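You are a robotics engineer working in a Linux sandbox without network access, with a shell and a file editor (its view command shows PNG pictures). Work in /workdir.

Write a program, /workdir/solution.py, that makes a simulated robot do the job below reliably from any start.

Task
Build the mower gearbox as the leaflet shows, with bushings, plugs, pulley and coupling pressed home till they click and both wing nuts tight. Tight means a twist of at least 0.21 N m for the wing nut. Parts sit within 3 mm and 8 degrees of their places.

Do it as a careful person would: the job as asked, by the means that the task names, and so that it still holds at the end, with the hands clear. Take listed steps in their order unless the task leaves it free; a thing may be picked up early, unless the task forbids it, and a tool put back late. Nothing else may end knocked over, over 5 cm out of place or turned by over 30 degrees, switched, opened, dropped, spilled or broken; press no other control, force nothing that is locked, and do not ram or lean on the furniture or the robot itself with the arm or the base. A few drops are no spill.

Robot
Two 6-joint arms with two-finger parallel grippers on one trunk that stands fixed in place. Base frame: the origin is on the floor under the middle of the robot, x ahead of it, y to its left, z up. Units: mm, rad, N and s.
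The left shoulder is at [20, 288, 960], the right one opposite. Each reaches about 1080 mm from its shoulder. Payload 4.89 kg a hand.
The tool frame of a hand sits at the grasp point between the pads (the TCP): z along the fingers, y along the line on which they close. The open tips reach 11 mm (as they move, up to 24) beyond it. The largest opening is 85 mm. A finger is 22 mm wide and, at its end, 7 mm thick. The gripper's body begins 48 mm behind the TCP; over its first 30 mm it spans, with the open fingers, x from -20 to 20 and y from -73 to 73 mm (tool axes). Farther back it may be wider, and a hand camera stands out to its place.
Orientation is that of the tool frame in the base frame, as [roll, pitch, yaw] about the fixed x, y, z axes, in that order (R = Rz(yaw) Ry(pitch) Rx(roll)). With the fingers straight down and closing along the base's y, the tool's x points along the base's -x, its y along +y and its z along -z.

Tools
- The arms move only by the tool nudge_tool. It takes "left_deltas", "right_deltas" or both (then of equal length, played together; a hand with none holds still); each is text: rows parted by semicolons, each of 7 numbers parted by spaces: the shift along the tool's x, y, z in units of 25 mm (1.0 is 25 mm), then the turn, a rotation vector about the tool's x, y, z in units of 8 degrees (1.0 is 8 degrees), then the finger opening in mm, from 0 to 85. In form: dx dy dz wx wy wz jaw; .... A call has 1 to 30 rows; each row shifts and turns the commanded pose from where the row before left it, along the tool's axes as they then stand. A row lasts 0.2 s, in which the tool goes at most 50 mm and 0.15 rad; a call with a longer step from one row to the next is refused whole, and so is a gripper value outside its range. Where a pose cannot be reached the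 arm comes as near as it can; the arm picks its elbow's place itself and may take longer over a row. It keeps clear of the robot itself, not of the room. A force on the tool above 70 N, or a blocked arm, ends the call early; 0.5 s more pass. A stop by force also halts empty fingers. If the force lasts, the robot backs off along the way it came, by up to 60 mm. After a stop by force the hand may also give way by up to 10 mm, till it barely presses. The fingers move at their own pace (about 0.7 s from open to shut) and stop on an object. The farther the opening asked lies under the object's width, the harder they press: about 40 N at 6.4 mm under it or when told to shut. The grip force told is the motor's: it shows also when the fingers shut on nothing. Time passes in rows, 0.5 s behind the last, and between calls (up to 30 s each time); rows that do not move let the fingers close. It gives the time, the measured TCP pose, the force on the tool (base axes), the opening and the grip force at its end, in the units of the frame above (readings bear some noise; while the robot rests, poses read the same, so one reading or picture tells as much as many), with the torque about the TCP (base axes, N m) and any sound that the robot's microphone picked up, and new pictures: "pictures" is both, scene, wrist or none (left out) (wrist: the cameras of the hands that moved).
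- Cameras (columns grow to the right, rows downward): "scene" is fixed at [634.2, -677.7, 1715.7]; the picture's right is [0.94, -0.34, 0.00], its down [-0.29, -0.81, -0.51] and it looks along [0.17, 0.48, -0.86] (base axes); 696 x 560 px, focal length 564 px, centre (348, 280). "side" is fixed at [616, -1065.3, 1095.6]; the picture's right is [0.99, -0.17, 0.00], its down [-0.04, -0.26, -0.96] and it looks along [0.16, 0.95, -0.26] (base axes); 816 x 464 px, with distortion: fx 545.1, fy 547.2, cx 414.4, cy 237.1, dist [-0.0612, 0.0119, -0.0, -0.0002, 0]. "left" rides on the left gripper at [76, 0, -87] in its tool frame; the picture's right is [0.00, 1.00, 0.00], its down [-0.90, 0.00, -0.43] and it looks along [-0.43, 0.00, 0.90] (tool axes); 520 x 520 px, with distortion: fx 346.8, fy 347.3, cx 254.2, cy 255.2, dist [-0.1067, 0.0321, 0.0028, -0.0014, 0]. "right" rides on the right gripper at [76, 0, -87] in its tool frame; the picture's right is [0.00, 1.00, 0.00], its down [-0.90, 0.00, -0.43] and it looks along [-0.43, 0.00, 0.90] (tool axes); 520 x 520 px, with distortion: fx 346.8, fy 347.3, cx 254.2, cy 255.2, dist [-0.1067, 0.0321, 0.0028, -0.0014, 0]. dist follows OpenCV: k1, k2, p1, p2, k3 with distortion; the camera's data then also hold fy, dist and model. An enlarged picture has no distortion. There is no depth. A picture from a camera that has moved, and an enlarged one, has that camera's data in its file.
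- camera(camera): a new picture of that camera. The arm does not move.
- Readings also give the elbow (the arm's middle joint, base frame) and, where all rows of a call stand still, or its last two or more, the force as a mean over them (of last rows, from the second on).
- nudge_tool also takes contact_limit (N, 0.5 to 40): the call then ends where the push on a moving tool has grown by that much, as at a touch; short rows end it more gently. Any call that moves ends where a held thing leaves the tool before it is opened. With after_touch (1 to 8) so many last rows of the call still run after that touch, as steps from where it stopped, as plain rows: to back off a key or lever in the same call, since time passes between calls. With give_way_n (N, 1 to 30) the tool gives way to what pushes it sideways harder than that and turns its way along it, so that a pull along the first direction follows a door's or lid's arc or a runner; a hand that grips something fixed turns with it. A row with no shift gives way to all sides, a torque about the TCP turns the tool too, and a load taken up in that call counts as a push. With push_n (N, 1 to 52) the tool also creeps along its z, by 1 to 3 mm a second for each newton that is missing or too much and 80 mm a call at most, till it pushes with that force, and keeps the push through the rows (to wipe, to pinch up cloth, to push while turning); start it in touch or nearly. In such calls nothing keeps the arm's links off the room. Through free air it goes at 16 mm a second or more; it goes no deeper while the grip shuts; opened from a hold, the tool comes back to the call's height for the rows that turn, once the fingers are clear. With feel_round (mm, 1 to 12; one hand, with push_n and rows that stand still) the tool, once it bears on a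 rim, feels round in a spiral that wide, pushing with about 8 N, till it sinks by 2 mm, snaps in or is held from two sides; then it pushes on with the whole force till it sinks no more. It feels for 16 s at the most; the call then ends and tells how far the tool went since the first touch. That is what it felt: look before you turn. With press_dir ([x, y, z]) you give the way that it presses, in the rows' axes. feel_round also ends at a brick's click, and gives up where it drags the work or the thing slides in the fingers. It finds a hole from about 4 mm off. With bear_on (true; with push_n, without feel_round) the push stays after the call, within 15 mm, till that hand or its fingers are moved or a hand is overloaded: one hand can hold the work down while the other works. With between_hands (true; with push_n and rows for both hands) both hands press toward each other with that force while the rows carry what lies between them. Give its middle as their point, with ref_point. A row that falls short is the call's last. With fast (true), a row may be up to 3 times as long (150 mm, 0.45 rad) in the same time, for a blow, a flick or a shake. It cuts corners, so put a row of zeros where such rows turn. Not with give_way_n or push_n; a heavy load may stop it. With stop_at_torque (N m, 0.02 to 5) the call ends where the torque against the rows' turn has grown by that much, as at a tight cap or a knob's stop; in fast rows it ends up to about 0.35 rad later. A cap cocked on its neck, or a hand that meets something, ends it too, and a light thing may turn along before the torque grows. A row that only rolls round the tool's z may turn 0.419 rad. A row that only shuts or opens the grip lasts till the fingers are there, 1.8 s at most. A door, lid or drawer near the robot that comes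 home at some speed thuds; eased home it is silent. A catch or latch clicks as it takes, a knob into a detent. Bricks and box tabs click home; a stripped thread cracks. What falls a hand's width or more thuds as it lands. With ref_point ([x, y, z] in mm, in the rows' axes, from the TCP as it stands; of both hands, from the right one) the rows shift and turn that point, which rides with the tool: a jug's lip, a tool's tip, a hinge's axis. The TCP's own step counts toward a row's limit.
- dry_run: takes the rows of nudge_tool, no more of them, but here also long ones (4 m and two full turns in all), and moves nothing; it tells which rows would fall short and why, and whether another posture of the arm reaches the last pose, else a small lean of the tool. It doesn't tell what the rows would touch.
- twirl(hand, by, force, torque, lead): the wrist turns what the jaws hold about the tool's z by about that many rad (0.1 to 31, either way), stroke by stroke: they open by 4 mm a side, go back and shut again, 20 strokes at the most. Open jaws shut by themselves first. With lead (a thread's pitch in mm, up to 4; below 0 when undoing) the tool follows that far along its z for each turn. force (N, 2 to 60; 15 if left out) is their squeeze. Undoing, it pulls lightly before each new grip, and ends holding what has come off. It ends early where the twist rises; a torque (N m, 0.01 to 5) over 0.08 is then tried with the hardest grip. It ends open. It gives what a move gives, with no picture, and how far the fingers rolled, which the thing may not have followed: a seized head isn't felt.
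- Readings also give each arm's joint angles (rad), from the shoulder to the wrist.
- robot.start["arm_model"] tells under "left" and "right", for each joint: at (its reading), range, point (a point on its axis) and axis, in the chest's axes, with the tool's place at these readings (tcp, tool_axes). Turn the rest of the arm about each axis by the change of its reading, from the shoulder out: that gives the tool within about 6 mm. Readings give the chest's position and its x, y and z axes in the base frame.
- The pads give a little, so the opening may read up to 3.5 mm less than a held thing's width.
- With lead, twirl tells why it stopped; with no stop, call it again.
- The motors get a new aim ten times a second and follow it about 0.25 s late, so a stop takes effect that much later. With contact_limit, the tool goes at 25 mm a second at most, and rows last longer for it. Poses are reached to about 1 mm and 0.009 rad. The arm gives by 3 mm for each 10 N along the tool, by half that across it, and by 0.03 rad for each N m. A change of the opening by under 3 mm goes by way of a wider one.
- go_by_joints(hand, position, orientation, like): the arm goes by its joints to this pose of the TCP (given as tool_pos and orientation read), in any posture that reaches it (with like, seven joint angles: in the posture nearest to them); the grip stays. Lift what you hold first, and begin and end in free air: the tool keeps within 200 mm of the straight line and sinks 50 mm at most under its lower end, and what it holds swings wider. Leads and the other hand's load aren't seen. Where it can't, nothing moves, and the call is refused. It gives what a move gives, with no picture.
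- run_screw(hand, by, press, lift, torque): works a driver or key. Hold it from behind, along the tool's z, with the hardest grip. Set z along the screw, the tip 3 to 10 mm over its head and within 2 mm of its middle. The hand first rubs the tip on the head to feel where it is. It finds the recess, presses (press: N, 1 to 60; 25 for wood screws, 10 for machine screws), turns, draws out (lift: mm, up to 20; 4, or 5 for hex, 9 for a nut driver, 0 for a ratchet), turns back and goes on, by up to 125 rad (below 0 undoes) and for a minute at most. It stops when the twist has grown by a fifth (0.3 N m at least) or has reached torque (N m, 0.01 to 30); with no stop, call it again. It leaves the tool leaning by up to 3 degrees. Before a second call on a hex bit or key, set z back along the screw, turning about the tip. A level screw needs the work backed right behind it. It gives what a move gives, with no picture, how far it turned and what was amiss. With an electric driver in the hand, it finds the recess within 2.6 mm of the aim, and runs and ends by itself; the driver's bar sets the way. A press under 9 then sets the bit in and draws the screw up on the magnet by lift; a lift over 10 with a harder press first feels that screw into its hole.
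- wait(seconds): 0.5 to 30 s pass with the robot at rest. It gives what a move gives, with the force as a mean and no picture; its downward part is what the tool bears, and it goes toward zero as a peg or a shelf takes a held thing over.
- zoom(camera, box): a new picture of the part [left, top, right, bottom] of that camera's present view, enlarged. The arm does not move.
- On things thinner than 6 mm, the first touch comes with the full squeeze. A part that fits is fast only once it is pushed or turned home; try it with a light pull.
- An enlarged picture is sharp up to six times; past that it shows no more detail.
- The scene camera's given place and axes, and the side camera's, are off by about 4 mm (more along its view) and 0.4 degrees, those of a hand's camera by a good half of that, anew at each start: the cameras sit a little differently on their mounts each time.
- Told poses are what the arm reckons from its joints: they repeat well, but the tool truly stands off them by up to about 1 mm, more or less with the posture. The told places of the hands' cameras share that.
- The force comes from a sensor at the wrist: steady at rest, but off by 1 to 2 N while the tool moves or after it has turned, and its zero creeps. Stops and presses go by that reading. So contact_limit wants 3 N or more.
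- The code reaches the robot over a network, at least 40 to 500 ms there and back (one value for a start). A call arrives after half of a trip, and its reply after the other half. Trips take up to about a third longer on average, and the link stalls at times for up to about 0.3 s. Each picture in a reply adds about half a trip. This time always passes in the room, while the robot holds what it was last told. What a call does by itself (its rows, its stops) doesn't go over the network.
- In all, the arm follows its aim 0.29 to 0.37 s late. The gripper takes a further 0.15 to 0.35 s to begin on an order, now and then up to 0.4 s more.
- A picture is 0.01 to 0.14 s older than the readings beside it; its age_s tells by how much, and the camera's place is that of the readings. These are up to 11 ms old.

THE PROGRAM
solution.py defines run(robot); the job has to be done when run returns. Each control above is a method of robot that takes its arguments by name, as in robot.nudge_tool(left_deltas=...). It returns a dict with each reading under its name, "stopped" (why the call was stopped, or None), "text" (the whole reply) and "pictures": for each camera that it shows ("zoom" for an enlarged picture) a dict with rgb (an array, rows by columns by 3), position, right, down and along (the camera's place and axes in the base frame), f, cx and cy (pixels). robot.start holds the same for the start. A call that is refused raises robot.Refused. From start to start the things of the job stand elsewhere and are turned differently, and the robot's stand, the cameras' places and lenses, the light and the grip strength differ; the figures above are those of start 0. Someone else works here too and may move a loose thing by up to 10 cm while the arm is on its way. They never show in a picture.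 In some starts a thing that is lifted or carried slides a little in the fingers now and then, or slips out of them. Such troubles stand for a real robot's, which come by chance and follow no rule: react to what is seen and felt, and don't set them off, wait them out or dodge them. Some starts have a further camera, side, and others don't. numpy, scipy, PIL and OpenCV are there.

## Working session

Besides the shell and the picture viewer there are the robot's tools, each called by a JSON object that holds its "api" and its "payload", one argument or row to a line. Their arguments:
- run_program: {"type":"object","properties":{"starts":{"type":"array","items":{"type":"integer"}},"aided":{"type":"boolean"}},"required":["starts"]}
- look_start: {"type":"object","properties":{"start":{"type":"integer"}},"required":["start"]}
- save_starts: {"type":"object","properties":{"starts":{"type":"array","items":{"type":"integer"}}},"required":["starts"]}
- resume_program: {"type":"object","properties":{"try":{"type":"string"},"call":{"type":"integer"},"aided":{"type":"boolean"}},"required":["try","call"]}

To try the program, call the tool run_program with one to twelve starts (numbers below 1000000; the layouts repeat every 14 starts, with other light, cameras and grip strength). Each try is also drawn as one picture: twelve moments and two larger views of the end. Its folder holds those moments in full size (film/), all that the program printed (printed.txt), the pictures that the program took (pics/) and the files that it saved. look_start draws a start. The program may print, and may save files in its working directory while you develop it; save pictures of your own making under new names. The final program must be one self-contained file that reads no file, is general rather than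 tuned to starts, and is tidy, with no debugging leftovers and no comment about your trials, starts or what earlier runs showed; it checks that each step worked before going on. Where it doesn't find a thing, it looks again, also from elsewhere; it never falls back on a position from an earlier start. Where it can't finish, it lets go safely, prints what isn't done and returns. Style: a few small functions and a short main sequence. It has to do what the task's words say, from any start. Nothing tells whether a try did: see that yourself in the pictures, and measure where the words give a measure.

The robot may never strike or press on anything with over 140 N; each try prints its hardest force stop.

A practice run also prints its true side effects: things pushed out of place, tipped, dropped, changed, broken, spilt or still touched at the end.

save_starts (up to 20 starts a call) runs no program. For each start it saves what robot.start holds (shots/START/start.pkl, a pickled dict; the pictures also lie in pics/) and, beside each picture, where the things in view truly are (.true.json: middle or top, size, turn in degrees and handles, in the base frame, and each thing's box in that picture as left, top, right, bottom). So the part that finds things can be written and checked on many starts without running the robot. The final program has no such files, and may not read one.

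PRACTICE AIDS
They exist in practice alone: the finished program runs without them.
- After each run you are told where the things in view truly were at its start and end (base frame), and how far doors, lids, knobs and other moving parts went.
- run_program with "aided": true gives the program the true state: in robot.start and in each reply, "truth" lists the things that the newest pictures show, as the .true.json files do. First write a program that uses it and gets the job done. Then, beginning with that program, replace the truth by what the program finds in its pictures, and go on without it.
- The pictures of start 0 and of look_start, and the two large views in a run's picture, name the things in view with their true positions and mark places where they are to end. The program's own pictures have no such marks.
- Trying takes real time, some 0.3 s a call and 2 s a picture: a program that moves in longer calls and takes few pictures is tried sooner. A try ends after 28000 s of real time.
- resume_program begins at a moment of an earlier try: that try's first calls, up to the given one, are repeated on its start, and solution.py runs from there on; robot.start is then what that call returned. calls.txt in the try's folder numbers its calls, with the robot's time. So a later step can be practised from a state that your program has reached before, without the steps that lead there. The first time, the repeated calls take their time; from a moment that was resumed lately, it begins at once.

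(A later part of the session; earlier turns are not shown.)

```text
truly, at the start (base frame, mm): pinion shaft middle [716.0, -386.0, 782.0], turned -101.0 degrees; output gear shaft middle [970.0, -283.0, 782.0], turned -86.0 degrees; axle pin middle [926.0, -428.0, 779.0], turned -89.0 degrees; double gear middle [949.0, -71.0, 750.0], turned 135.0 degrees; spacer ring middle [634.0, -403.0, 745.0], turned -41.0 degrees; axle pin middle [927.0, -472.0, 779.0], turned -89.0 degrees; double gear middle [804.0, -468.0, 750.0], turned 180.0 degrees; spacer ring middle [667.0, -535.0, 745.0], turned -161.0 degrees; fiber gasket middle [937.0, 207.0, 755.0], turned -98.0 degrees; gearbox cover middle [759.0, 255.0, 764.0], turned -88.0 degrees; flanged bushing middle [687.0, 0.0, 750.0], turned 169.0 degrees; flanged bushing middle [748.0, -252.0, 750.0], turned 57.0 degrees; flanged bushing middle [946.0, 17.0, 750.0], turned -66.0 degrees; flanged bushing middle [954.0, -157.0, 750.0], turned 172.0 degrees; wing nut middle [719.0, -308.0, 749.0], turned -157.0 degrees; grease plug middle [657.0, 155.0, 747.0], turned -105.0 degrees
truly, at the end (base frame, mm): pinion shaft middle [830.0, 11.0, 798.0], turned -101.0 degrees; output gear shaft middle [830.0, -111.0, 798.0], turned -92.0 degrees; axle pin middle [830.0, -30.0, 789.0], turned -88.0 degrees; double gear middle [830.0, -30.0, 788.0], turned 25.0 degrees; spacer ring middle [830.0, -70.0, 783.0], turned -16.0 degrees; axle pin middle [830.0, -70.0, 789.0], turned -89.0 degrees; double gear middle [830.0, -70.0, 799.0], turned -176.0 degrees; spacer ring middle [830.0, -30.0, 804.0], turned -162.0 degrees; fiber gasket middle [830.0, -50.0, 781.0], turned -90.0 degrees; gearbox cover middle [829.0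, -50.0, 805.0], turned 90.0 degrees; flanged bushing middle [830.0, -30.0, 767.0], turned 172.0 degrees; flanged bushing middle [830.0, -111.0, 767.0], turned 55.0 degrees; flanged bushing middle [830.0, 11.0, 767.0], turned -59.0 degrees; flanged bushing middle [830.0, -70.0, 767.0], turned 165.0 degrees; wing nut middle [870.0, -50.0, 825.0], turned 153.0 degrees; grease plug middle [829.0, -70.0, 831.0], turned -106.0 degrees
.4 -0.0] move [-0.3 -0.2 -2.2] [0.0 -0.0 -0.0] v145
1335 sunk 1.9 [1.5 1.6 1.1] 
1338 inspect plug(829.0 -69.5 824.8 y-0 t0 s0.77) [-0.3 -0.1 1.3] v146
    heard: snap
1345 pressed plug 12 [0.7 -0.1 0.9] [0.6 0.8 1.1] 6 
1348 inspect plug(829.0 -69.5 823.4 y-0 t0 s0.87) [0.0 -0.0 -0.1] v147
1348 STEP pulley 
1348 plan pulley(687.7 -186.2 740.0 y1 t0 s0.75) right [-255.0 -0.0] [-255.0 -0.0] (21.9 6.5 3) seat 
1352 close pulley(688.6 -186.0 740.1 y3 t0 s0.90) [0.9 0.2 0.1] v148
1352 plan pulley(688.6 -186.0 740.1 y3 t0 s0.90) right [-255.0 -0.0] [-255.0 0.0] (21.9 6.5 3) seat 
1359 picked 22.1 21.9 [0.1 -0.2 0.1] 
1363 held steady 0.83 [0.0 0.0 0.2] tilt 0.0 slid 0.83 [0.0 -0.0 0.3] tilt 0.0 v149
1363 align frame 0.38 [-0.3 -0.3 0.0] move [0.5 -1.1 -4.9] [0.0 -0.0 0.0] v149
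1366 held steady 0.85 [0.0 -0.0 0.1] tilt 0.0 slid 0.85 [0.0 -0.1 0.1] tilt 0.0 v150
1366 align frame 0.41 [-0.2 -0.2 -0.0] move [0.1 0.2 -3.8] [-0.0 -0.0 -0.0] v150
1368 held steady 0.83 [0.0 -0.0 0.0] tilt 0.0 slid 0.83 [0.0 -0.0 0.1] tilt 0.0 v151
1368 align frame 0.40 [0.0 -0.3 0.0] move [0.1 0.2 -2.6] [0.0 -0.0 -0.0] v151
1372 sunk 3.3 [0.3 0.0 0.0] 
1375 inspect pulley(829.6 11.5 820.9 y3 t0 s0.82) [0.3 -0.1 1.6] v152
    heard: snap
1382 pressed pulley 9 [-0.4 0.5 1.4] [-0.1 -0.3 0.9] 7 
1385 inspect pulley(829.9 11.4 819.3 y2 t0 s0.82) [0.3 -0.1 -0.0] v153
1385 STEP coupling 
1385 plan coupling(658.8 -81.2 740.0 y-19 t0 s0.68) right [-255.0 -0.0] [-255.0 -0.0] (26.0 6.5 8) seat 
1390 close coupling(659.4 -81.0 740.0 y-20 t0 s0.73) [0.6 0.2 -0.0] v154
1390 plan coupling(659.4 -81.0 740.0 y-20 t0 s0.73) right [-255.0 -0.0] [-255.0 -0.0] (26.0 6.5 8) seat 
1396 picked 25.9 26.0 [-0.1 0.4 0.3] 
1400 held steady 0.72 [-0.1 0.3 0.0] tilt 0.4 slid 0.71 [-0.2 0.5 -0.3] tilt 0.2 v155
1400 align frame 0.79 [0.2 -0.2 0.0] move [-1.0 0.8 -5.4] [-0.4 0.1 -0.0] v155
1402 held steady 0.71 [0.0 -0.0 -0.0] tilt 0.5 slid 0.71 [-0.0 0.1 -0.2] tilt 0.4 v156
1402 align frame 0.79 [-0.2 -0.3 0.0] move [-0.0 0.3 -3.6] [-0.5 0.0 0.0] v156
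1404 held steady 0.69 [-0.0 0.0 0.0] tilt 0.0 slid 0.68 [-0.0 0.2 -0.2] tilt 0.0 v157
1404 align frame 0.79 [0.0 -0.2 0.0] move [0.4 0.2 -2.7] [-0.0 -0.0 0.0] v157
1409 sunk 10.0 [-0.3 0.2 4.0] 
1413 inspect coupling(829.7 -109.8 830.1 y-20 t0 s0.71) [0.4 0.1 10.8] v158
    heard: snap
1422 pressed coupling 24 [0.4 -0.4 0.9] [-0.4 -0.9 3.4] 8 
1425 inspect coupling(829.6 -109.8 819.2 y-20 t0 s0.75) [-0.1 -0.1 -0.1] v159
1425 END {'heard': 8, 'snap': 8} cpu 207 rss 227

start 208: the program ran to its end; ended at 548 s after 198 calls; force stops 0; side effects: none; picture: runs/033_start208/film.png
truly, at the start (base frame, mm): pinion shaft middle [657.0, -15.0, 782.0], turned -54.0 degrees; output gear shaft middle [692.0, -218.0, 782.0], turned 65.0 degrees; axle pin middle [944.0, -351.0, 779.0], turned -89.0 degrees; double gear middle [820.0, -220.0, 750.0], turned -89.0 degrees; spacer ring middle [723.0, -405.0, 745.0], turned 133.0 degrees; axle pin middle [945.0, -395.0, 779.0], turned -89.0 degrees; double gear middle [754.0, -573.0, 750.0], turned -140.0 degrees; spacer ring middle [849.0, -277.0, 745.0], turned -48.0 degrees; fiber gasket middle [924.0, 232.0, 755.0], turned -93.0 degrees; gearbox cover middle [745.0, 191.0, 764.0], turned -85.0 degrees; flanged bushing middle [640.0, 130.0, 750.0], turned 42.0 degrees; flanged bushing middle [648.0, 201.0, 750.0], turned 73.0 degrees; flanged bushing middle [940.0, 6.0, 750.0], turned 11.0 degrees; flanged bushing middle [833.0, -447.0, 750.0], turned 160.0 degrees; wing nut middle [748.0, -119.0, 749.0], turned 94.0 degrees; grease plug middle [942.0, 85.0, 747.0], turned -112.0 degrees
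truly, at the end (base frame, mm): pinion shaft middle [750.0, 13.0, 757.0], turned -68.0 degrees; output gear shaft middle [692.0, -218.0, 782.0], turned 65.0 degrees; axle pin middle [944.0, -351.0, 779.0], turned -89.0 degrees; double gear middle [820.0, -220.0, 750.0], turned -89.0 degrees; spacer ring middle [723.0, -405.0, 745.0], turned 133.0 degrees; axle pin middle [945.0, -395.0, 779.0], turned -89.0 degrees; double gear middle [754.0, -573.0, 750.0], turned -140.0 degrees; spacer ring middle [849.0, -277.0, 745.0], turned -48.0 degrees; fiber gasket middle [924.0, 232.0, 755.0], turned -93.0 degrees; gearbox cover middle [745.0, 191.0, 764.0], turned -85.0 degrees; flanged bushing middle [830.0, -30.0, 767.0], turned 31.0 degrees; flanged bushing middle [830.0, -71.0, 767.0], turned 70.0 degrees; flanged bushing middle [830.0, 10.0, 767.0], turned 8.0 degrees; flanged bushing middle [830.0, -111.0, 767.0], turned 167.0 degrees; wing nut middle [748.0, -119.0, 749.0], turned 94.0 degrees; grease plug middle [942.0, 85.0, 747.0], turned -112.0 degrees
 0.1] tilt 0.5 slid 0.83 [-0.1 0.0 0.2] tilt 0.5 v51
 331 align frame 0.31 [-0.1 -0.0 -0.0] move [0.1 0.7 -2.7] [0.0 -0.5 0.0] v51
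 335 sunk 8.9 [1.1 -0.9 0.2] 
 338 inspect bushing(829.0 -69.7 757.6 y1 t0 s0.84) [0.0 0.1 1.6] v52
    heard: snap
 357 pressed bushing 10 [-0.0 0.0 1.1] [-0.3 -0.5 0.8] 3 
 360 inspect bushing(829.1 -69.5 757.0 y1 t0 s0.79) [0.0 0.2 1.0] v53
 360 STEP bushing 
 360 plan bushing(832.7 -446.2 740.0 y1 t0 s0.65) right [0.0 -0.0] [0.0 0.0] (24.0 6.5 9) seat 
 366 close bushing(833.4 -445.8 740.0 y0 t0 s0.77) [0.7 0.4 0.0] v54
 366 plan bushing(833.4 -445.8 740.0 y0 t0 s0.77) right [0.0 -0.0] [0.0 0.0] (24.0 6.5 9) seat 
 372 picked 23.2 24.0 [-0.3 0.6 0.4] 
 377 held steady 0.78 [0.1 0.2 0.1] tilt 0.9 slid 0.79 [0.1 0.2 0.2] tilt 0.9 v55
 377 align frame 0.11 [0.3 0.1 0.0] move [-0.2 -0.0 -4.7] [-0.2 -0.9 0.0] v55
 379 held steady 0.78 [-0.1 0.0 0.1] tilt 0.0 slid 0.78 [-0.2 0.0 0.2] tilt 0.0 v56
 379 align frame 0.07 [0.2 -0.1 -0.0] move [0.3 -0.1 -4.1] [-0.0 0.0 0.0] v56
 381 held steady 0.80 [-0.0 -0.0 0.1] tilt 0.0 slid 0.79 [-0.2 -0.0 0.4] tilt 0.0 v57
 381 align frame 0.06 [0.3 0.2 0.0] move [-0.5 0.2 -2.5] [0.0 -0.0 -0.0] v57
 385 sunk 9.8 [0.5 -0.2 -0.2] 
 388 inspect bushing(829.0 -110.2 758.8 y1 t0 s0.77) [0.1 0.1 2.8] v58
    heard: snap
 394 pressed bushing 10 [0.2 -0.5 1.2] [-0.6 -0.6 1.3] 4 
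 397 inspect bushing(829.1 -110.2 756.8 y2 t0 s0.81) [0.0 0.0 0.8] v59
 397 STEP pinion 
 397 plan pinion(655.1 -14.4 740.0 y6 t0 s0.56) right [0.0 -0.0] [0.0 0.0] (10.0 6.5 -1) seat 
 402 close pinion(656.0 -14.5 740.0 y6 t0 s0.62) [0.8 -0.0 -0.0] v60
 402 plan pinion(656.0 -14.5 740.0 y6 t0 s0.62) right [0.0 -0.0] [0.0 0.0] (10.0 6.5 -1) seat 
 408 picked 10.0 10.0 [0.2 -0.0 0.3] 
   stop: stopped in row 11 (right hand): the held thing left the tool; the commanded pose is now the measured one [783.05   6.81 881.59] w 0.0
 411 LOST pinion(782.9 6.8 797.3 y6 t0 s1.00) 
 413 search pinion [782.9 6.8 838.8] 
 439 stock pinion(820.7 -106.7 772.9 y1 t104 s0.38) 
 439 plan pinion(820.7 -106.7 772.9 y1 t104 s0.38) left [-179.4 -40.0] [-105.0 64.0] (10.0 4.0 -1) seat 
 448 close pinion(811.9 -113.1 773.5 y8 t105 s0.24) [-8.5 -9.8 -0.0] v64
 448 search pinion [782.9 6.8 838.8] 
 526 stock pinion(1053.1 -26.0 780.8 y-108 t104 s0.38) 
Stopped: no hand can take the pinion. Not done: pinion, pin, pin, gear, spacer, gear, spacer, output, gasket, cover, nut, nut, plug, plug, pulley, coupling.
 526 END {'heard': 4, 'snap': 4} cpu 153 rss 228

start 209: the program ran to its end; ended at 1446 s after 687 calls; force stops 0; side effects: none; picture: runs/033_start209/film.png
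truly, at the start (base frame, mm): pinion shaft middle [907.0, -562.0, 782.0], turned 70.0 degrees; output gear shaft middle [963.0, -59.0, 782.0], turned -91.0 degrees; axle pin middle [910.0, -424.0, 779.0], turned -87.0 degrees; double gear middle [780.0, -332.0, 750.0], turned -135.0 degrees; spacer ring middle [763.0, -421.0, 745.0], turned 22.0 degrees; axle pin middle [912.0, -468.0, 779.0], turned -87.0 degrees; double gear middle [816.0, -483.0, 750.0], turned 82.0 degrees; spacer ring middle [964.0, -236.0, 745.0], turned 140.0 degrees; fiber gasket middle [948.0, 203.0, 755.0], turned -65.0 degrees; gearbox cover middle [725.0, 231.0, 764.0], turned 1.0 degrees; flanged bushing middle [713.0, -233.0, 750.0], turned -37.0 degrees; flanged bushing middle [712.0, -33.0, 750.0], turned 146.0 degrees; flanged bushing middle [714.0, -173.0, 750.0], turned -179.0 degrees; flanged bushing middle [746.0, 112.0, 750.0], turned -77.0 degrees; wing nut middle [633.0, -207.0, 749.0], turned 81.0 degrees; grease plug middle [804.0, 83.0, 747.0], turned 155.0 degrees
truly, at the end (base frame, mm): pinion shaft middle [830.0, -39.0, 798.0], turned 70.0 degrees; output gear shaft middle [830.0, -161.0, 798.0], turned -85.0 degrees; axle pin middle [830.0, -80.0, 789.0], turned -84.0 degrees; double gear middle [830.0, -80.0, 788.0], turned 138.0 degrees; spacer ring middle [830.0, -80.0, 804.0], turned 20.0 degrees; axle pin middle [830.0, -120.0, 789.0], turned -86.0 degrees; double gear middle [830.0, -120.0, 799.0], turned 80.0 degrees; spacer ring middle [830.0, -120.0, 783.0], turned 136.0 degrees; fiber gasket middle [830.0, -100.0, 781.0], turned -90.0 degrees; gearbox cover middle [830.0, -100.0, 805.0], turned 90.0 degrees; flanged bushing middle [830.0, -120.0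, 767.0], turned -41.0 degrees; flanged bushing middle [830.0, -39.0, 767.0], turned 143.0 degrees; flanged bushing middle [830.0, -80.0, 767.0], turned -178.0 degrees; flanged bushing middle [830.0, -161.0, 767.0], turned -73.0 degrees; wing nut middle [790.0, -100.0, 825.0], turned 32.0 degrees; grease plug middle [830.0, -80.0, 831.0], turned 155.0 degrees
0.1 0.2 -0.0] move [1.0 -0.4 -2.8] [0.3 -0.1 0.0] v143
1340 sunk 1.8 [0.3 -0.2 -0.2] 
1343 inspect plug(830.0 -120.6 825.1 y19 t0 s0.83) [-0.0 -0.1 1.6] v144
    heard: snap
1350 pressed plug 12 [-0.1 -0.3 0.9] [-0.8 0.1 1.6] 6 
1354 inspect plug(830.0 -120.3 823.8 y19 t0 s0.82) [-0.0 0.3 0.3] v145
1354 STEP pulley 
1354 plan pulley(692.2 -355.1 740.0 y1 t0 s0.73) right [0.0 -0.0] [0.0 -0.0] (21.9 6.5 3) seat 
1359 close pulley(692.8 -355.2 739.9 y1 t0 s0.84) [0.6 -0.1 -0.1] v146
1359 plan pulley(692.8 -355.2 739.9 y1 t0 s0.84) right [0.0 -0.0] [0.0 0.0] (21.9 6.5 3) seat 
1366 picked 22.0 21.9 [0.5 -0.4 -0.3] 
1371 held steady 0.79 [0.2 -0.0 -0.3] tilt 0.0 slid 0.81 [0.3 -0.1 -0.4] tilt 0.0 v147
1371 align frame 0.71 [-0.5 -0.1 -0.0] move [-0.5 -0.8 -6.1] [-0.0 -0.0 0.0] v147
1374 held steady 0.80 [0.0 -0.0 -0.1] tilt 0.0 slid 0.80 [0.1 -0.0 -0.2] tilt 0.0 v148
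1374 align frame 0.59 [-0.2 -0.3 -0.0] move [0.2 0.5 -3.1] [-0.0 0.0 -0.0] v148
1376 held steady 0.82 [0.0 -0.0 -0.0] tilt 0.1 slid 0.82 [0.0 -0.0 -0.1] tilt 0.1 v149
1376 align frame 0.71 [-0.2 -0.1 -0.0] move [0.6 -0.5 -2.3] [0.0 0.1 -0.0] v149
1381 sunk 3.0 [0.6 0.5 0.2] 
1384 inspect pulley(830.0 -39.4 821.3 y7 t0 s0.81) [0.1 0.1 2.0] v150
    heard: snap
1390 pressed pulley 9 [0.6 -0.1 1.4] [-0.7 0.2 1.0] 7 
1394 inspect pulley(830.1 -39.4 820.2 y7 t0 s0.82) [0.1 -0.0 0.9] v151
1394 STEP coupling 
1394 plan coupling(670.4 -472.2 740.0 y-22 t0 s0.59) right [0.0 -0.0] [0.0 -0.0] (25.9 6.5 8) seat 
1401 close coupling(670.8 -472.1 740.0 y-22 t0 s0.71) [0.4 0.1 -0.0] v152
1401 plan coupling(670.8 -472.1 740.0 y-22 t0 s0.71) right [0.0 -0.0] [0.0 -0.0] (26.0 6.5 8) seat 
1408 picked 25.6 26.0 [0.4 -0.0 -1.0] 
1413 held steady 0.65 [0.1 0.1 -0.2] tilt 0.9 slid 0.62 [1.4 0.1 -1.9] tilt 1.9 v153
1413 align frame 0.77 [-0.2 -0.0 -0.0] move [1.6 -1.2 -7.0] [0.3 0.8 -0.0] v153
1416 held steady 0.65 [0.1 -0.0 -0.1] tilt 0.0 slid 0.65 [0.4 0.0 -0.7] tilt 0.0 v154
1416 align frame 0.82 [-0.1 -0.1 -0.0] move [0.2 0.2 -3.3] [-0.0 -0.0 0.0] v154
1418 held steady 0.66 [0.1 -0.0 -0.1] tilt 0.5 slid 0.58 [0.9 0.0 -1.2] tilt 1.8 v155
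1418 align frame 0.77 [-0.2 0.1 -0.0] move [-0.9 -0.1 -2.4] [-0.3 0.4 0.0] v155
1422 sunk 10.4 [0.4 0.3 3.5] 
1426 inspect coupling(830.1 -161.2 829.8 y-21 t0 s0.66) [0.0 -0.2 10.5] v156
    heard: snap
1435 pressed coupling 24 [-0.1 0.6 1.0] [-1.1 -0.1 3.1] 8 
1438 inspect coupling(830.1 -160.9 820.1 y-21 t0 s0.68) [0.0 0.2 0.8] v157
1438 END {'heard': 8, 'snap': 8} cpu 185 rss 230
```

```bash
cd /workdir/dev; cp -r src src_033
for r in /workdir/runs/033_*; do echo "== $(basename $r)"; grep -h "LOST\|search\|stock\|Trying\|SLID\|pop\|set down\|first nut\|thud\|probe\|stop:" $r/printed.txt | grep -v "it sank and" | cut -c1-135; done
```

```text
== 033_start200
 682 SLID steady 0.65 [-0.4 0.0 -0.6] tilt 0.0 slid 0.75 [-2.7 0.1 -1.0] tilt 0.6 v109
1268 first nut again 0.11 0.08 0.05 0.09 0.10 0.16 0.19 0.39 0.66 
Trying again: the right arm was stopped on its way.
   stop: stopped in row 12 (right hand): the held thing left the tool; the commanded pose is now the measured one [781.11 -53.55 895.08
1377 LOST pulley(780.2 -53.7 850.3 y2 t0 s1.00) 
1378 search pulley [780.3 -53.7 863.8] 
1381 stock pulley(715.8 -124.4 740.0 y-1 t0 s0.80) 
    heard: pop
    heard: snap, pop
1453 END {'heard': 11, 'snap': 10, 'pop': 2} cpu 197 rss 229 
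== 033_start201
 994 SLID steady 0.64 [0.3 -0.1 -0.2] tilt 0.0 slid 0.69 [1.0 -0.8 -1.6] tilt 0.3 v125
1205 first nut again 0.07 0.03 0.03 0.05 0.07 0.11 0.11 0.24 0.47 0.49 0.52 
== 033_start202
 707 SLID steady 0.64 [-0.0 0.0 0.4] tilt 0.7 slid 0.70 [0.0 -0.2 0.9] tilt 1.0 v108
 784 SLID steady 0.59 [-0.2 0.3 -0.2] tilt 0.9 slid 0.72 [-0.2 2.2 -1.6] tilt 0.7 v119
1026 SLID steady 0.62 [0.1 0.3 -0.2] tilt 0.7 slid 0.67 [0.4 -1.0 -2.2] tilt 0.8 v125
1265 first nut again 0.07 0.03 0.04 0.04 0.08 0.12 0.12 0.27 0.36 0.35 0.41 0.44 0.53 
== 033_start203
   stop: stopped in row 19 (right hand): the held thing left the tool; the commanded pose is now the measured one [ 823.82 -100.14  872
 409 LOST bushing(823.7 -100.1 837.5 y1 t0 s1.00) 
 411 search bushing [823.6 -100.1 848.0] 
 439 stock bushing(1006.5 -219.5 766.6 y-120 t80 s0.39) 
 449 search bushing [823.6 -100.1 848.0] 
 486 stock bushing(653.9 -16.1 761.0 y-179 t180 s0.67) 
 522 set down bushing(694.5 -124.5 751.1 y61 t81 s1.00) 
 939 search cover [771.8 273.4 764.2] 
1480 first nut again 0.11 0.08 0.09 0.09 0.14 0.16 0.16 0.35 0.41 0.46 0.40 0.57 
    heard: pop
1656 END {'heard': 10, 'snap': 9, 'pop': 1} cpu 218 rss 228 
== 033_start204
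1285 first nut again 0.11 0.08 0.04 0.08 0.13 0.17 0.19 0.41 0.53 
== 033_start205
 252 search bushing [954.1 -51.4 750.5] 
 256 stock bushing(974.5 20.1 740.0 y-8 t0 s0.68) 
   stop: stopped in row 15 (left hand): the held thing left the tool; the commanded pose is now the measured one [831.68 -64.74 881.22]
 374 LOST bushing(833.8 -65.2 844.1 y-13 t0 s1.00) 
 376 search bushing [833.8 -65.2 854.6] 
 390 stock bushing(966.9 -34.7 761.0 y-178 t180 s0.66) 
 436 set down bushing(710.8 62.6 751.8 y-57 t81 s1.00) 
 638 SLID steady 0.60 [0.1 0.2 -0.9] tilt 0.9 slid 0.65 [0.1 -0.3 -1.5] tilt 1.0 v85
1251 first nut again 0.11 0.10 0.08 0.08 0.12 0.14 0.18 0.35 0.41 0.52 
    heard: snap, pop
1392 END {'heard': 9, 'snap': 9, 'pop': 1} cpu 202 rss 227 
== 033_start206
 675 SLID steady 0.23 [0.1 -0.2 0.0] tilt 0.2 slid 0.71 [0.0 0.2 -6.8] tilt 0.0 v114
1114 first nut again 0.10 0.05 0.06 0.07 0.10 0.15 0.16 0.30 0.43 0.51 
1186 search pulley [709.9 -541.0 753.5] 
1191 stock pulley(776.9 -579.5 740.0 y3 t0 s0.67) 
    heard: snap, pop
1273 END {'heard': 9, 'snap': 9, 'pop': 1} cpu 182 rss 228 
== 033_start207
 226 search nut None 
1274 first nut again 0.12 0.09 0.07 0.11 0.10 0.15 0.16 0.33 0.55 
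== 033_start208
   stop: stopped in row 11 (right hand): the held thing left the tool; the commanded pose is now the measured one [783.05   6.81 881.59
 411 LOST pinion(782.9 6.8 797.3 y6 t0 s1.00) 
 413 search pinion [782.9 6.8 838.8] 
 439 stock pinion(820.7 -106.7 772.9 y1 t104 s0.38) 
 448 search pinion [782.9 6.8 838.8] 
 526 stock pinion(1053.1 -26.0 780.8 y-108 t104 s0.38) 
== 033_start209
1057 SLID steady 0.66 [0.3 0.4 -0.2] tilt 1.0 slid 0.70 [1.0 1.7 -2.3] tilt 1.3 v129
1277 first nut again 0.15 0.13 0.11 0.13 0.16 0.22 0.23 0.37 0.47 0.52 
```

```bash
cd /workdir/dev; export OMP_NUM_THREADS=1 OPENBLAS_NUM_THREADS=1; python view.py 033_start208 61-66 3 520 x
```

```text
(no output)
```

View /workdir/pics/m.png

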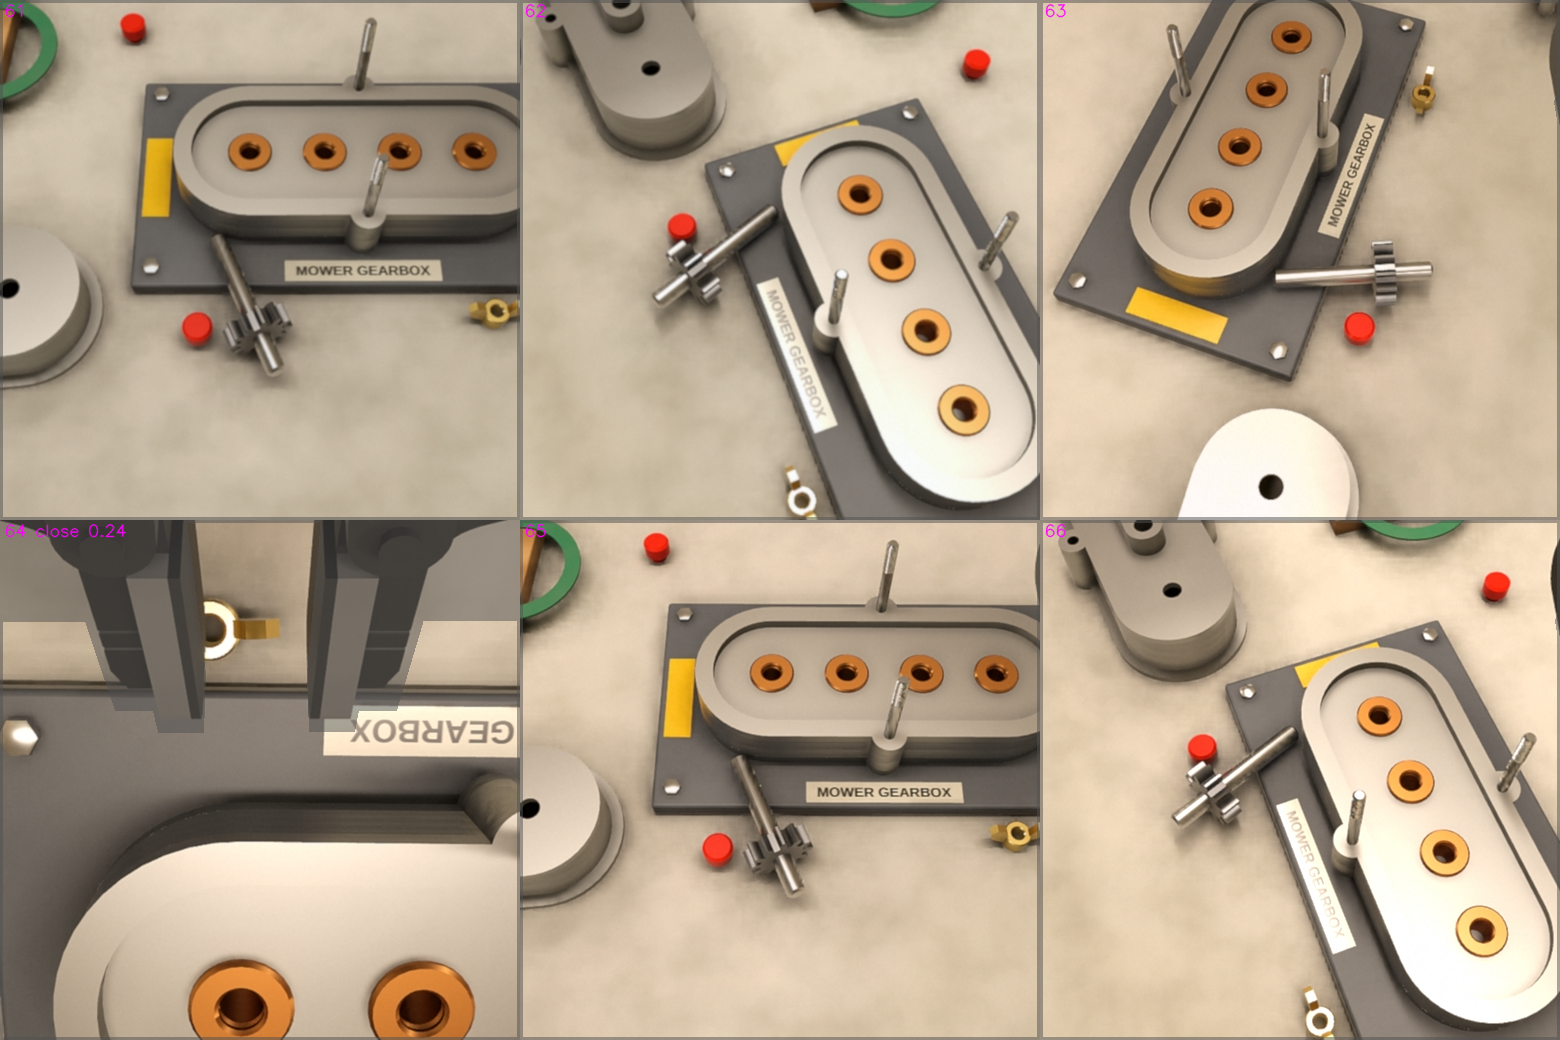

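```bash
cd /workdir/dev; wc -l src/*; cat build.sh; cat src/00_head.py src/10_shapes.py
```

```text
   86 src/00_head.py
  273 src/10_shapes.py
  301 src/20_vision.py
  223 src/30_arm.py
  189 src/40_bench.py
  165 src/50_plan.py
  430 src/60_work.py
   64 src/90_dev.py
 1731 total
#!/bin/sh
cd /workdir/dev; cat src/[0-9]*.py > sol.py; python3 -m py_compile sol.py && cp sol.py ../solution.py
"""Builds the mower gearbox as its leaflet shows.

Every thing on the bench has a solid model. The hand cameras find and measure the things by
matching the models' edges and colours. A planner picks a grip that reaches both the part and
its seat; parts that lie too far off or have toppled are set down nearer, or upright, first.
Lengths are in mm, angles in degrees, and poses are 4 x 4 matrices in the base frame.
"""
import contextlib
import functools
import itertools
import re
from collections import Counter, namedtuple

import cv2
import numpy as np
from numpy.linalg import inv, norm
from scipy.ndimage import maximum_filter1d, minimum_filter
from scipy.spatial import cKDTree
from scipy.spatial.transform import Rotation

cv2.setNumThreads(1)

TABLE = 740.0
UP = np.array([0.0, 0.0, 1.0])


class Trouble(Exception):
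    """The job cannot be finished."""


class Mishap(Trouble):
    """Something went wrong that is worth another try."""


class Lost(Mishap):
    """The part has left the fingers."""

    def __init__(self, part):
        super().__init__(f"the {part.kind} has left the fingers")
        self.part = part


# ---------------------------------------------------------------- poses

def shift(x=0.0, y=0.0, z=0.0):
    pose = np.eye(4)
    pose[:3, 3] = x, y, z
    return pose


def turn(x=0.0, y=0.0, z=0.0):
    """The pose turned by this rotation vector."""
    pose = np.eye(4)
    pose[:3, :3] = cv2.Rodrigues(np.radians([x, y, z]))[0]
    return pose


def turn_between(a, b):
    """The rotation vector that takes pose a's axes to pose b's."""
    return Rotation.from_matrix(b[:3, :3] @ a[:3, :3].T).as_rotvec(degrees=True)


def nudged(pose, move=(0, 0, 0), spin=(0, 0, 0)):
    """The pose moved, and turned about its own origin, along the base's axes."""
    return shift(*(pose[:3, 3] + move)) @ turn(*spin) @ shift(*-pose[:3, 3]) @ pose


def carried(pose, points):
    return points @ pose[:3, :3].T + pose[:3, 3]


def heading(vector):
    return np.degrees(np.arctan2(vector[1], vector[0]))


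def tilt(pose):
    return np.degrees(np.arccos(np.clip(pose[2, 2], -1, 1)))


def wrapped(angle, period=360.0):
    return (angle + period / 2) % period - period / 2


def unit(vectors):
    return vectors / np.maximum(norm(vectors, axis=-1, keepdims=True), 1e-9)


# ---------------------------------------------------------------- shapes

def ring(radius, stretch=0.0):
    """A circle, or two half circles whose middles lie at +-stretch along x."""
    a = np.radians(np.arange(3.75, 360, 7.5))
    return np.c_[radius * np.cos(a) + stretch * np.sign(np.cos(a)), radius * np.sin(a)]


def box(x, y):
    return np.array([[x, y], [-x, y], [-x, -y], [x, -y]], float)


def cog(teeth, flank, phase=0.0):
    """A wheel with a tooth at the phase; the flank lists (radius, half width) from the root out."""
    tooth = [(r, -w, 0) for r, w in flank] + [(r, w, 0) for r, w in flank[::-1]]
    return np.vstack([carried(turn(z=phase + 360 * k / teeth), np.array(tooth, float))[:, :2]
                      for k in range(teeth)])


def along(outline, spacing):
    """Evenly spaced points on a closed outline, and its direction at each."""
    closed = np.vstack([outline, outline[:1]])
    sides = np.diff(closed, axis=0)
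    run = np.r_[0, np.cumsum(norm(sides, axis=1))]
    count = max(16, int(run[-1] / spacing))
    at = (np.arange(count) + 0.37) * run[-1] / count
    side = np.searchsorted(run, at) - 1
    return closed[side] + unit(sides)[side] * (at - run[side])[:, None], unit(sides)[side]


class Solid:
    """A prism or frustum over a star-shaped outline; without paint it is a cavity."""

    def __init__(self, paint, outline, low, high, taper=1.0, at=np.eye(4)):
        self.paint, self.outline, self.low, self.high = paint, outline, low, high
        self.taper, self.at, self.back = taper, at, inv(at)
        rim = along(outline, np.abs(outline).max() / 200)[0]
        self.radii = np.interp(np.linspace(-np.pi, np.pi, 1441), np.arctan2(rim[:, 1], rim[:, 0]),
                               norm(rim, axis=1), period=2 * np.pi)
        self.extent = self.radii.max() * max(taper, 1) + 0.2
        self.foot = self.level(outline, low)
        self.rise = self.level(outline, high) - self.foot
        self.normals = np.cross(np.roll(self.foot, -1, 0) - self.foot, self.rise)

    def level(self, flat, z):
        """Points of the outline's plane as they lie at height z."""
        return carried(self.at, np.c_[flat * self.scale(z), np.full(len(flat), z)])

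    def scale(self, z):
        return 1 + (self.taper - 1) * (z - self.low) / (self.high - self.low)

    def holds(self, points):
        """The indices of the points that lie inside."""
        z = points @ self.back[2, :3] + self.back[2, 3]
        near = np.flatnonzero((z > self.low) & (z <= self.high))
        x, y, z = carried(self.back, points[near]).T
        r = np.hypot(x, y)
        keep = r < self.extent
        rim = self.radii[((np.arctan2(y[keep], x[keep]) + np.pi) * (720 / np.pi) + 0.5).astype(int)]
        return near[keep][r[keep] < rim * self.scale(z[keep]) + (-0.06 if self.paint else 0.06)]


def lathe(paint, *profile, at=np.eye(4)):
    """The solids of a turned piece with this rising profile of (radius, height)."""
    return [Solid(paint, ring(r0), z0, z1, r1 / r0, at)
            for (r0, z0), (r1, z1) in zip(profile, profile[1:]) if z1 > z0]


class Shape:
    """Solids laid together in order, with points on their edges and their skin."""

    def __init__(self, solids, spacing, symmetry=0, two_way=False):
        self.solids, self.spacing, self.symmetry, self.two_way = solids, spacing, symmetry, two_way
        self.edges, self.tangents = self.find_edges()
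        self.skin, self.paints = self.find_skin()
        self.hull = np.vstack([self.edges, self.skin])
        self.bounds = np.stack([self.hull.min(0), self.hull.max(0)])
        self.height = self.bounds[1, 2]
        self.radius = norm(self.hull[:, :2], axis=1).max()
        self.size = norm(self.hull - UP * self.height / 2, axis=1).max()

    def filled(self, points):
        flat = points.reshape(-1, 3)
        inside = np.zeros(len(flat), bool)
        for solid in self.solids:
            inside[solid.holds(flat)] = solid.paint is not None
        return inside.reshape(points.shape[:-1])

    def creased(self, points, tangents):
        """Which points lie on an edge of the whole shape, not buried and not on a flat."""
        across = unit(np.cross(tangents, [0.267, 0.535, 0.802]))
        a = np.radians(np.arange(0, 360, 15))[:, None, None]
        count = self.filled(points + 0.45 * (np.cos(a) * across + np.sin(a) * np.cross(tangents, across))).sum(0)
        return (count > 1) & (count < 23) & (np.abs(count - 11.5) > 1.5)

    def find_edges(self):
        points, tangents = [], []
        levels = {z for solid in self.solids for z in (solid.low, solid.high)}
        for solid in self.solids:
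            flat, way = along(solid.outline, self.spacing)
            for z in sorted(z for z in levels if solid.low <= z <= solid.high):
                points.append(solid.level(flat, z))
                tangents.append(way @ solid.at[:3, :2].T)
        points, tangents = np.vstack(points), np.vstack(tangents)
        keep = np.flatnonzero(self.creased(points, tangents))
        keep = np.delete(keep, cKDTree(points[keep]).query_pairs(0.3 * self.spacing, output_type="ndarray")[:, 1])
        return points[keep], tangents[keep]

    def find_skin(self):
        points, paints = [], []
        step = 2 * self.spacing
        for solid in (s for s in self.solids if s.paint):
            rings = max(1, int(solid.radii.min() / step))
            found = [solid.level(along(solid.outline * (k + 0.6) / rings, step)[0], z)
                     for k in range(rings) for z in (solid.low, solid.high)]
            rings = max(1, int((solid.high - solid.low) / step))
            found += [solid.level(along(solid.outline, step)[0], solid.low + (solid.high - solid.low) * (k + 0.5) / rings)
                      for k in range(rings)]
            points += found
            paints += [solid.paint] * sum(map(len, found))
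        points = np.vstack(points)
        count = self.filled(points + 0.3 * np.vstack([np.eye(3), -np.eye(3)])[:, None]).sum(0)
        keep = (count > 0) & (count < 6)
        return points[keep], np.array(paints)[keep]

    def stances(self):
        """The poses in which it can rest on a flat at height zero, the upright one first."""
        cells = np.stack(np.meshgrid(*np.linspace(*self.bounds, 25).T), -1)
        centre = cells[self.filled(cells)].mean(0)
        rolls = np.arange(0, 180, 3) if self.symmetry == 180 else [0]
        turns = np.array([[turn(y=tip) @ turn(z=roll) for roll in rolls] for tip in range(1, 101 if self.two_way else 181)])
        heights = (turns[..., 2, :3] @ (centre - self.edges).T).max(-1)
        rests = (heights <= minimum_filter(heights, (25, 9), mode=("nearest", "wrap")))
        rests[:15], rests[179:, 1:] = False, False
        return [np.eye(4)] + [shift(z=-carried(pose, self.hull)[:, 2].min()) @ pose for pose in turns[rests]]

    def contours(self, eye):
        """Points and directions of the lines where the sides turn away from the eye."""
        points, tangents = [np.zeros((0, 3))], [np.zeros((0, 3))]
        for solid in self.solids:
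            count = int((solid.high - solid.low) / self.spacing)
            if count and solid.paint:
                facing = (solid.normals * (eye - solid.foot)).sum(1) > 0
                turns = facing != np.roll(facing, 1)
                parts = (np.arange(count)[:, None, None] + 0.5) / count
                points.append((solid.foot[turns] + parts * solid.rise[turns]).reshape(-1, 3))
                tangents.append(np.tile(unit(solid.rise[turns]), (count, 1)))
        return np.vstack(points), np.vstack(tangents)

    def hides(self, points, eye):
        """Which points the shape covers as seen from the eye."""
        ways = unit(eye - points)
        crossings = (self.bounds[:, None] - points) / (ways + 1e-9)
        enter, leave = np.maximum(crossings.min(0).max(1), 0), crossings.max(0).min(1)
        hidden = np.zeros(len(points), bool)
        for steps in (np.array([0.6, 1.1, 1.8, 3.0]), np.arange(4.5, 120, 2.0)):
            depth = enter + steps[:, None]
            step, ray = np.nonzero((depth < leave) & ~hidden)
            hidden[ray[self.filled(points[ray] + depth[step, ray, None] * ways[ray])]] = True
        return hidden


PITCH, STUD = 40.5, 40.2
SMALL_FLANK = ((11.9, 1.5), (14.4, 1.75), (15.8, 1.4), (17.4, 0.65))
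BIG_FLANK = ((21.9, 1.6), (24.4, 1.8), (25.8, 1.45), (27.35, 0.8))
WING = np.array([(6.5, 2), (14, 7.5), (16, 14), (13, 19), (8.5, 18), (5.5, 9.5)]) - (10.5, 11)
HOLES = [shift(PITCH * (k - 1.5)) for k in range(4)]
STUDS = [shift(0, STUD * side) for side in (-1, 1)]
RACK_HOLES = [shift(x) for x in (-91, -15.5, 46, 90)]


def rod(length):
    return lathe("steel", (3.5, 0), (5, 1.5), (5, length - 1.5), (3.5, length))


def bore(radius, low, high, at=np.eye(4)):
    return [Solid(None, ring(radius), low, high, at=at)]


def at_each(places, make):
    return [solid for place in places for solid in make(place)]


def make_shapes():
    small, big, long = cog(12, SMALL_FLANK), cog(20, BIG_FLANK, 9), 1.5 * PITCH
    corners = [shift(x, y) for x, y in box(115, 58)]
    slope = shift(z=2) @ turn(y=-59.5)
    panels = [slope @ shift(50.5 + 87 * row, 101.3 * (column - 1.5)) for row in range(3) for column in range(4)]
    return {
        "bushing": Shape(lathe("copper", (8.2, 0), (8.9, 0.7), (8.9, 18), (11.2, 18), (12, 18.8), (12, 20.2), (11.2, 21))
                         + lathe(None, (5.15, -1), (5.15, 20), (6.1, 21.01)), 1.2),
        "plug": Shape(lathe("red", (5.4, 0), (5.4, 6), (8, 6), (8, 13.1), (6.5, 14.6)), 1.0),
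        "spacer": Shape(lathe("blue", (8.4, 0), (8.95, 0.6), (8.95, 10.4), (8.4, 11))
                        + lathe(None, (5.3, -1), (5.3, 10.4), (5.9, 11.01)), 1.0, two_way=True),
        "pulley": Shape(lathe("black", (25, 0), (25, 2.5), (17, 7), (17, 11), (25, 15.5), (25, 18),
                              (11, 18), (11, 25.5), (9.5, 27)) + bore(5.1, -1, 20), 2.0),
        "coupling": Shape(lathe("yellow", (13, 0), (13, 22)) + bore(5.1, -1, 20)
                          + [Solid("yellow", cog(6, ((6.4, 3.2), (9.0, 1.5), (10.0, 0.5))), 22, 31)], 1.3, 60),
        "nut": Shape(lathe("brass", (7, 0), (7, 9)) + bore(3.3, -1, 10)
                     + [Solid("brass", WING, -2.2, 2.2, at=turn(z=z) @ shift(10.5, 0, 11) @ turn(x=90))
                        for z in (0, 180)], 1.0, 180),
        "pin": Shape(rod(66), 1.5, two_way=True),
        "gear": Shape([Solid("cream", big, 0, 10), Solid("cream", small, 10, 21)] + bore(5.3, -1, 22), 1.7, 90),
        "pinion": Shape(rod(83) + [Solid("grey", small, 21, 31)], 1.7, 30),
        "output": Shape(rod(83) + lathe("steel", (9, 21), (9, 42)) + [Solid("black", big, 42, 52)], 1.7, 18),
        "gasket": Shape([Solid("green", ring(41.2, long), 0, 1.5), Solid(None, ring(31.5, long), -1, 2)]
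                        + at_each(STUDS, lambda at: lathe("green", (9, 0), (9, 1.5), at=at) + bore(3.5, -1, 2, at)),
                        2.5, 180),
        "cover": Shape([Solid("grey", ring(41.2, long), 0, 3), Solid("grey", ring(35.1, long), 3, 34),
                        Solid("grey", ring(11, PITCH / 2), 34, 48)]
                       + at_each(STUDS, lambda at: lathe("grey", (9, 0), (9, 34), at=at) + bore(3.3, -1, 35, at))
                       + at_each(HOLES, lambda at: bore(5.4, -1, 49, at)), 3.0, 180),
        "base": Shape([Solid("slate", box(125, 68), 0, 8), Solid("grey", ring(41.2, long), 8, 40),
                       Solid(None, ring(31.5, long), 34, 41), Solid("yellow", box(7.5, 26), 8, 8.4, at=shift(-114))]
                      + at_each(STUDS, lambda at: lathe("grey", (9, 8), (9, 40), (3, 40), (3, 91), at=at))
                      + at_each(HOLES, lambda at: bore(9.1, 16, 35, at))
                      + at_each(corners, lambda at: lathe("steel", (5, 8), (5, 11), at=at)), 3.0, 360),
        "rack": Shape([Solid("wood", box(110.5, 32), 0, 18)]
                      + at_each(RACK_HOLES, lambda at: bore(5.3, 6, 19, at)), 3.0, 360),
        "stand": Shape([Solid("wood", box(55, 8.5), 0, 10)]
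                       + [Solid("wood", box(7, 53.5), 0, 14, at=shift(x)) for x in (-61.5, 61.5)], 3.0, 180),
        "leaflet": Shape([Solid("paper", box(150, 210), -2, 0, at=slope @ shift(150))]
                         + at_each(panels, lambda at: [Solid("paper", box(43.1, 50.2), 0, 1, at=at)])
                         + [Solid("slate", box(24.3, 44.8), 1, 2, at=slope @ shift(44.3, -153.3))], 6.0, 360),
    }


SHAPES = make_shapes()


class Thing:
    """Something on the bench: its kind, its pose and how well it matched the picture."""

    def __init__(self, kind, pose, score=1.0):
        self.kind, self.pose, self.score = kind, pose, score
        self.shape = SHAPES[kind]

    @property
    def middle(self):
        return carried(self.pose, UP * self.shape.height / 2)

    @property
    def period(self):
        """The turn about the vertical after which it looks the same."""
        return self.shape.symmetry if abs(self.pose[2, 2]) > 0.995 else 360

    @property
    def span(self):
        """How far it reaches from the vertical through its middle."""
        return norm((self.points() - self.middle)[:, :2], axis=1).max()

    def points(self):
        return carried(self.pose, self.shape.hull)

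    def moved(self, move=(0, 0, 0), spin=(0, 0, 0), score=None):
        """The thing moved, and turned about its middle."""
        pose = shift(*(self.middle + move)) @ turn(*spin) @ shift(*-self.middle) @ self.pose
        return Thing(self.kind, pose, self.score if score is None else score)

    def hides(self, points, eye):
        back = inv(self.pose)
        return self.shape.hides(carried(back, points), carried(back, eye))

    def neighbours(self, things, gap=60.0):
        return [other for other in things if other is not self
                and norm((other.middle - self.middle)[:2]) < self.shape.size + other.shape.size + gap]

    def behind(self, other, eye):
        """Whether the other thing covers most of this one."""
        return bool(self.neighbours([other], 150)) and other.hides(self.points()[spread(len(self.shape.hull), 20)], eye).mean() > 0.6
```

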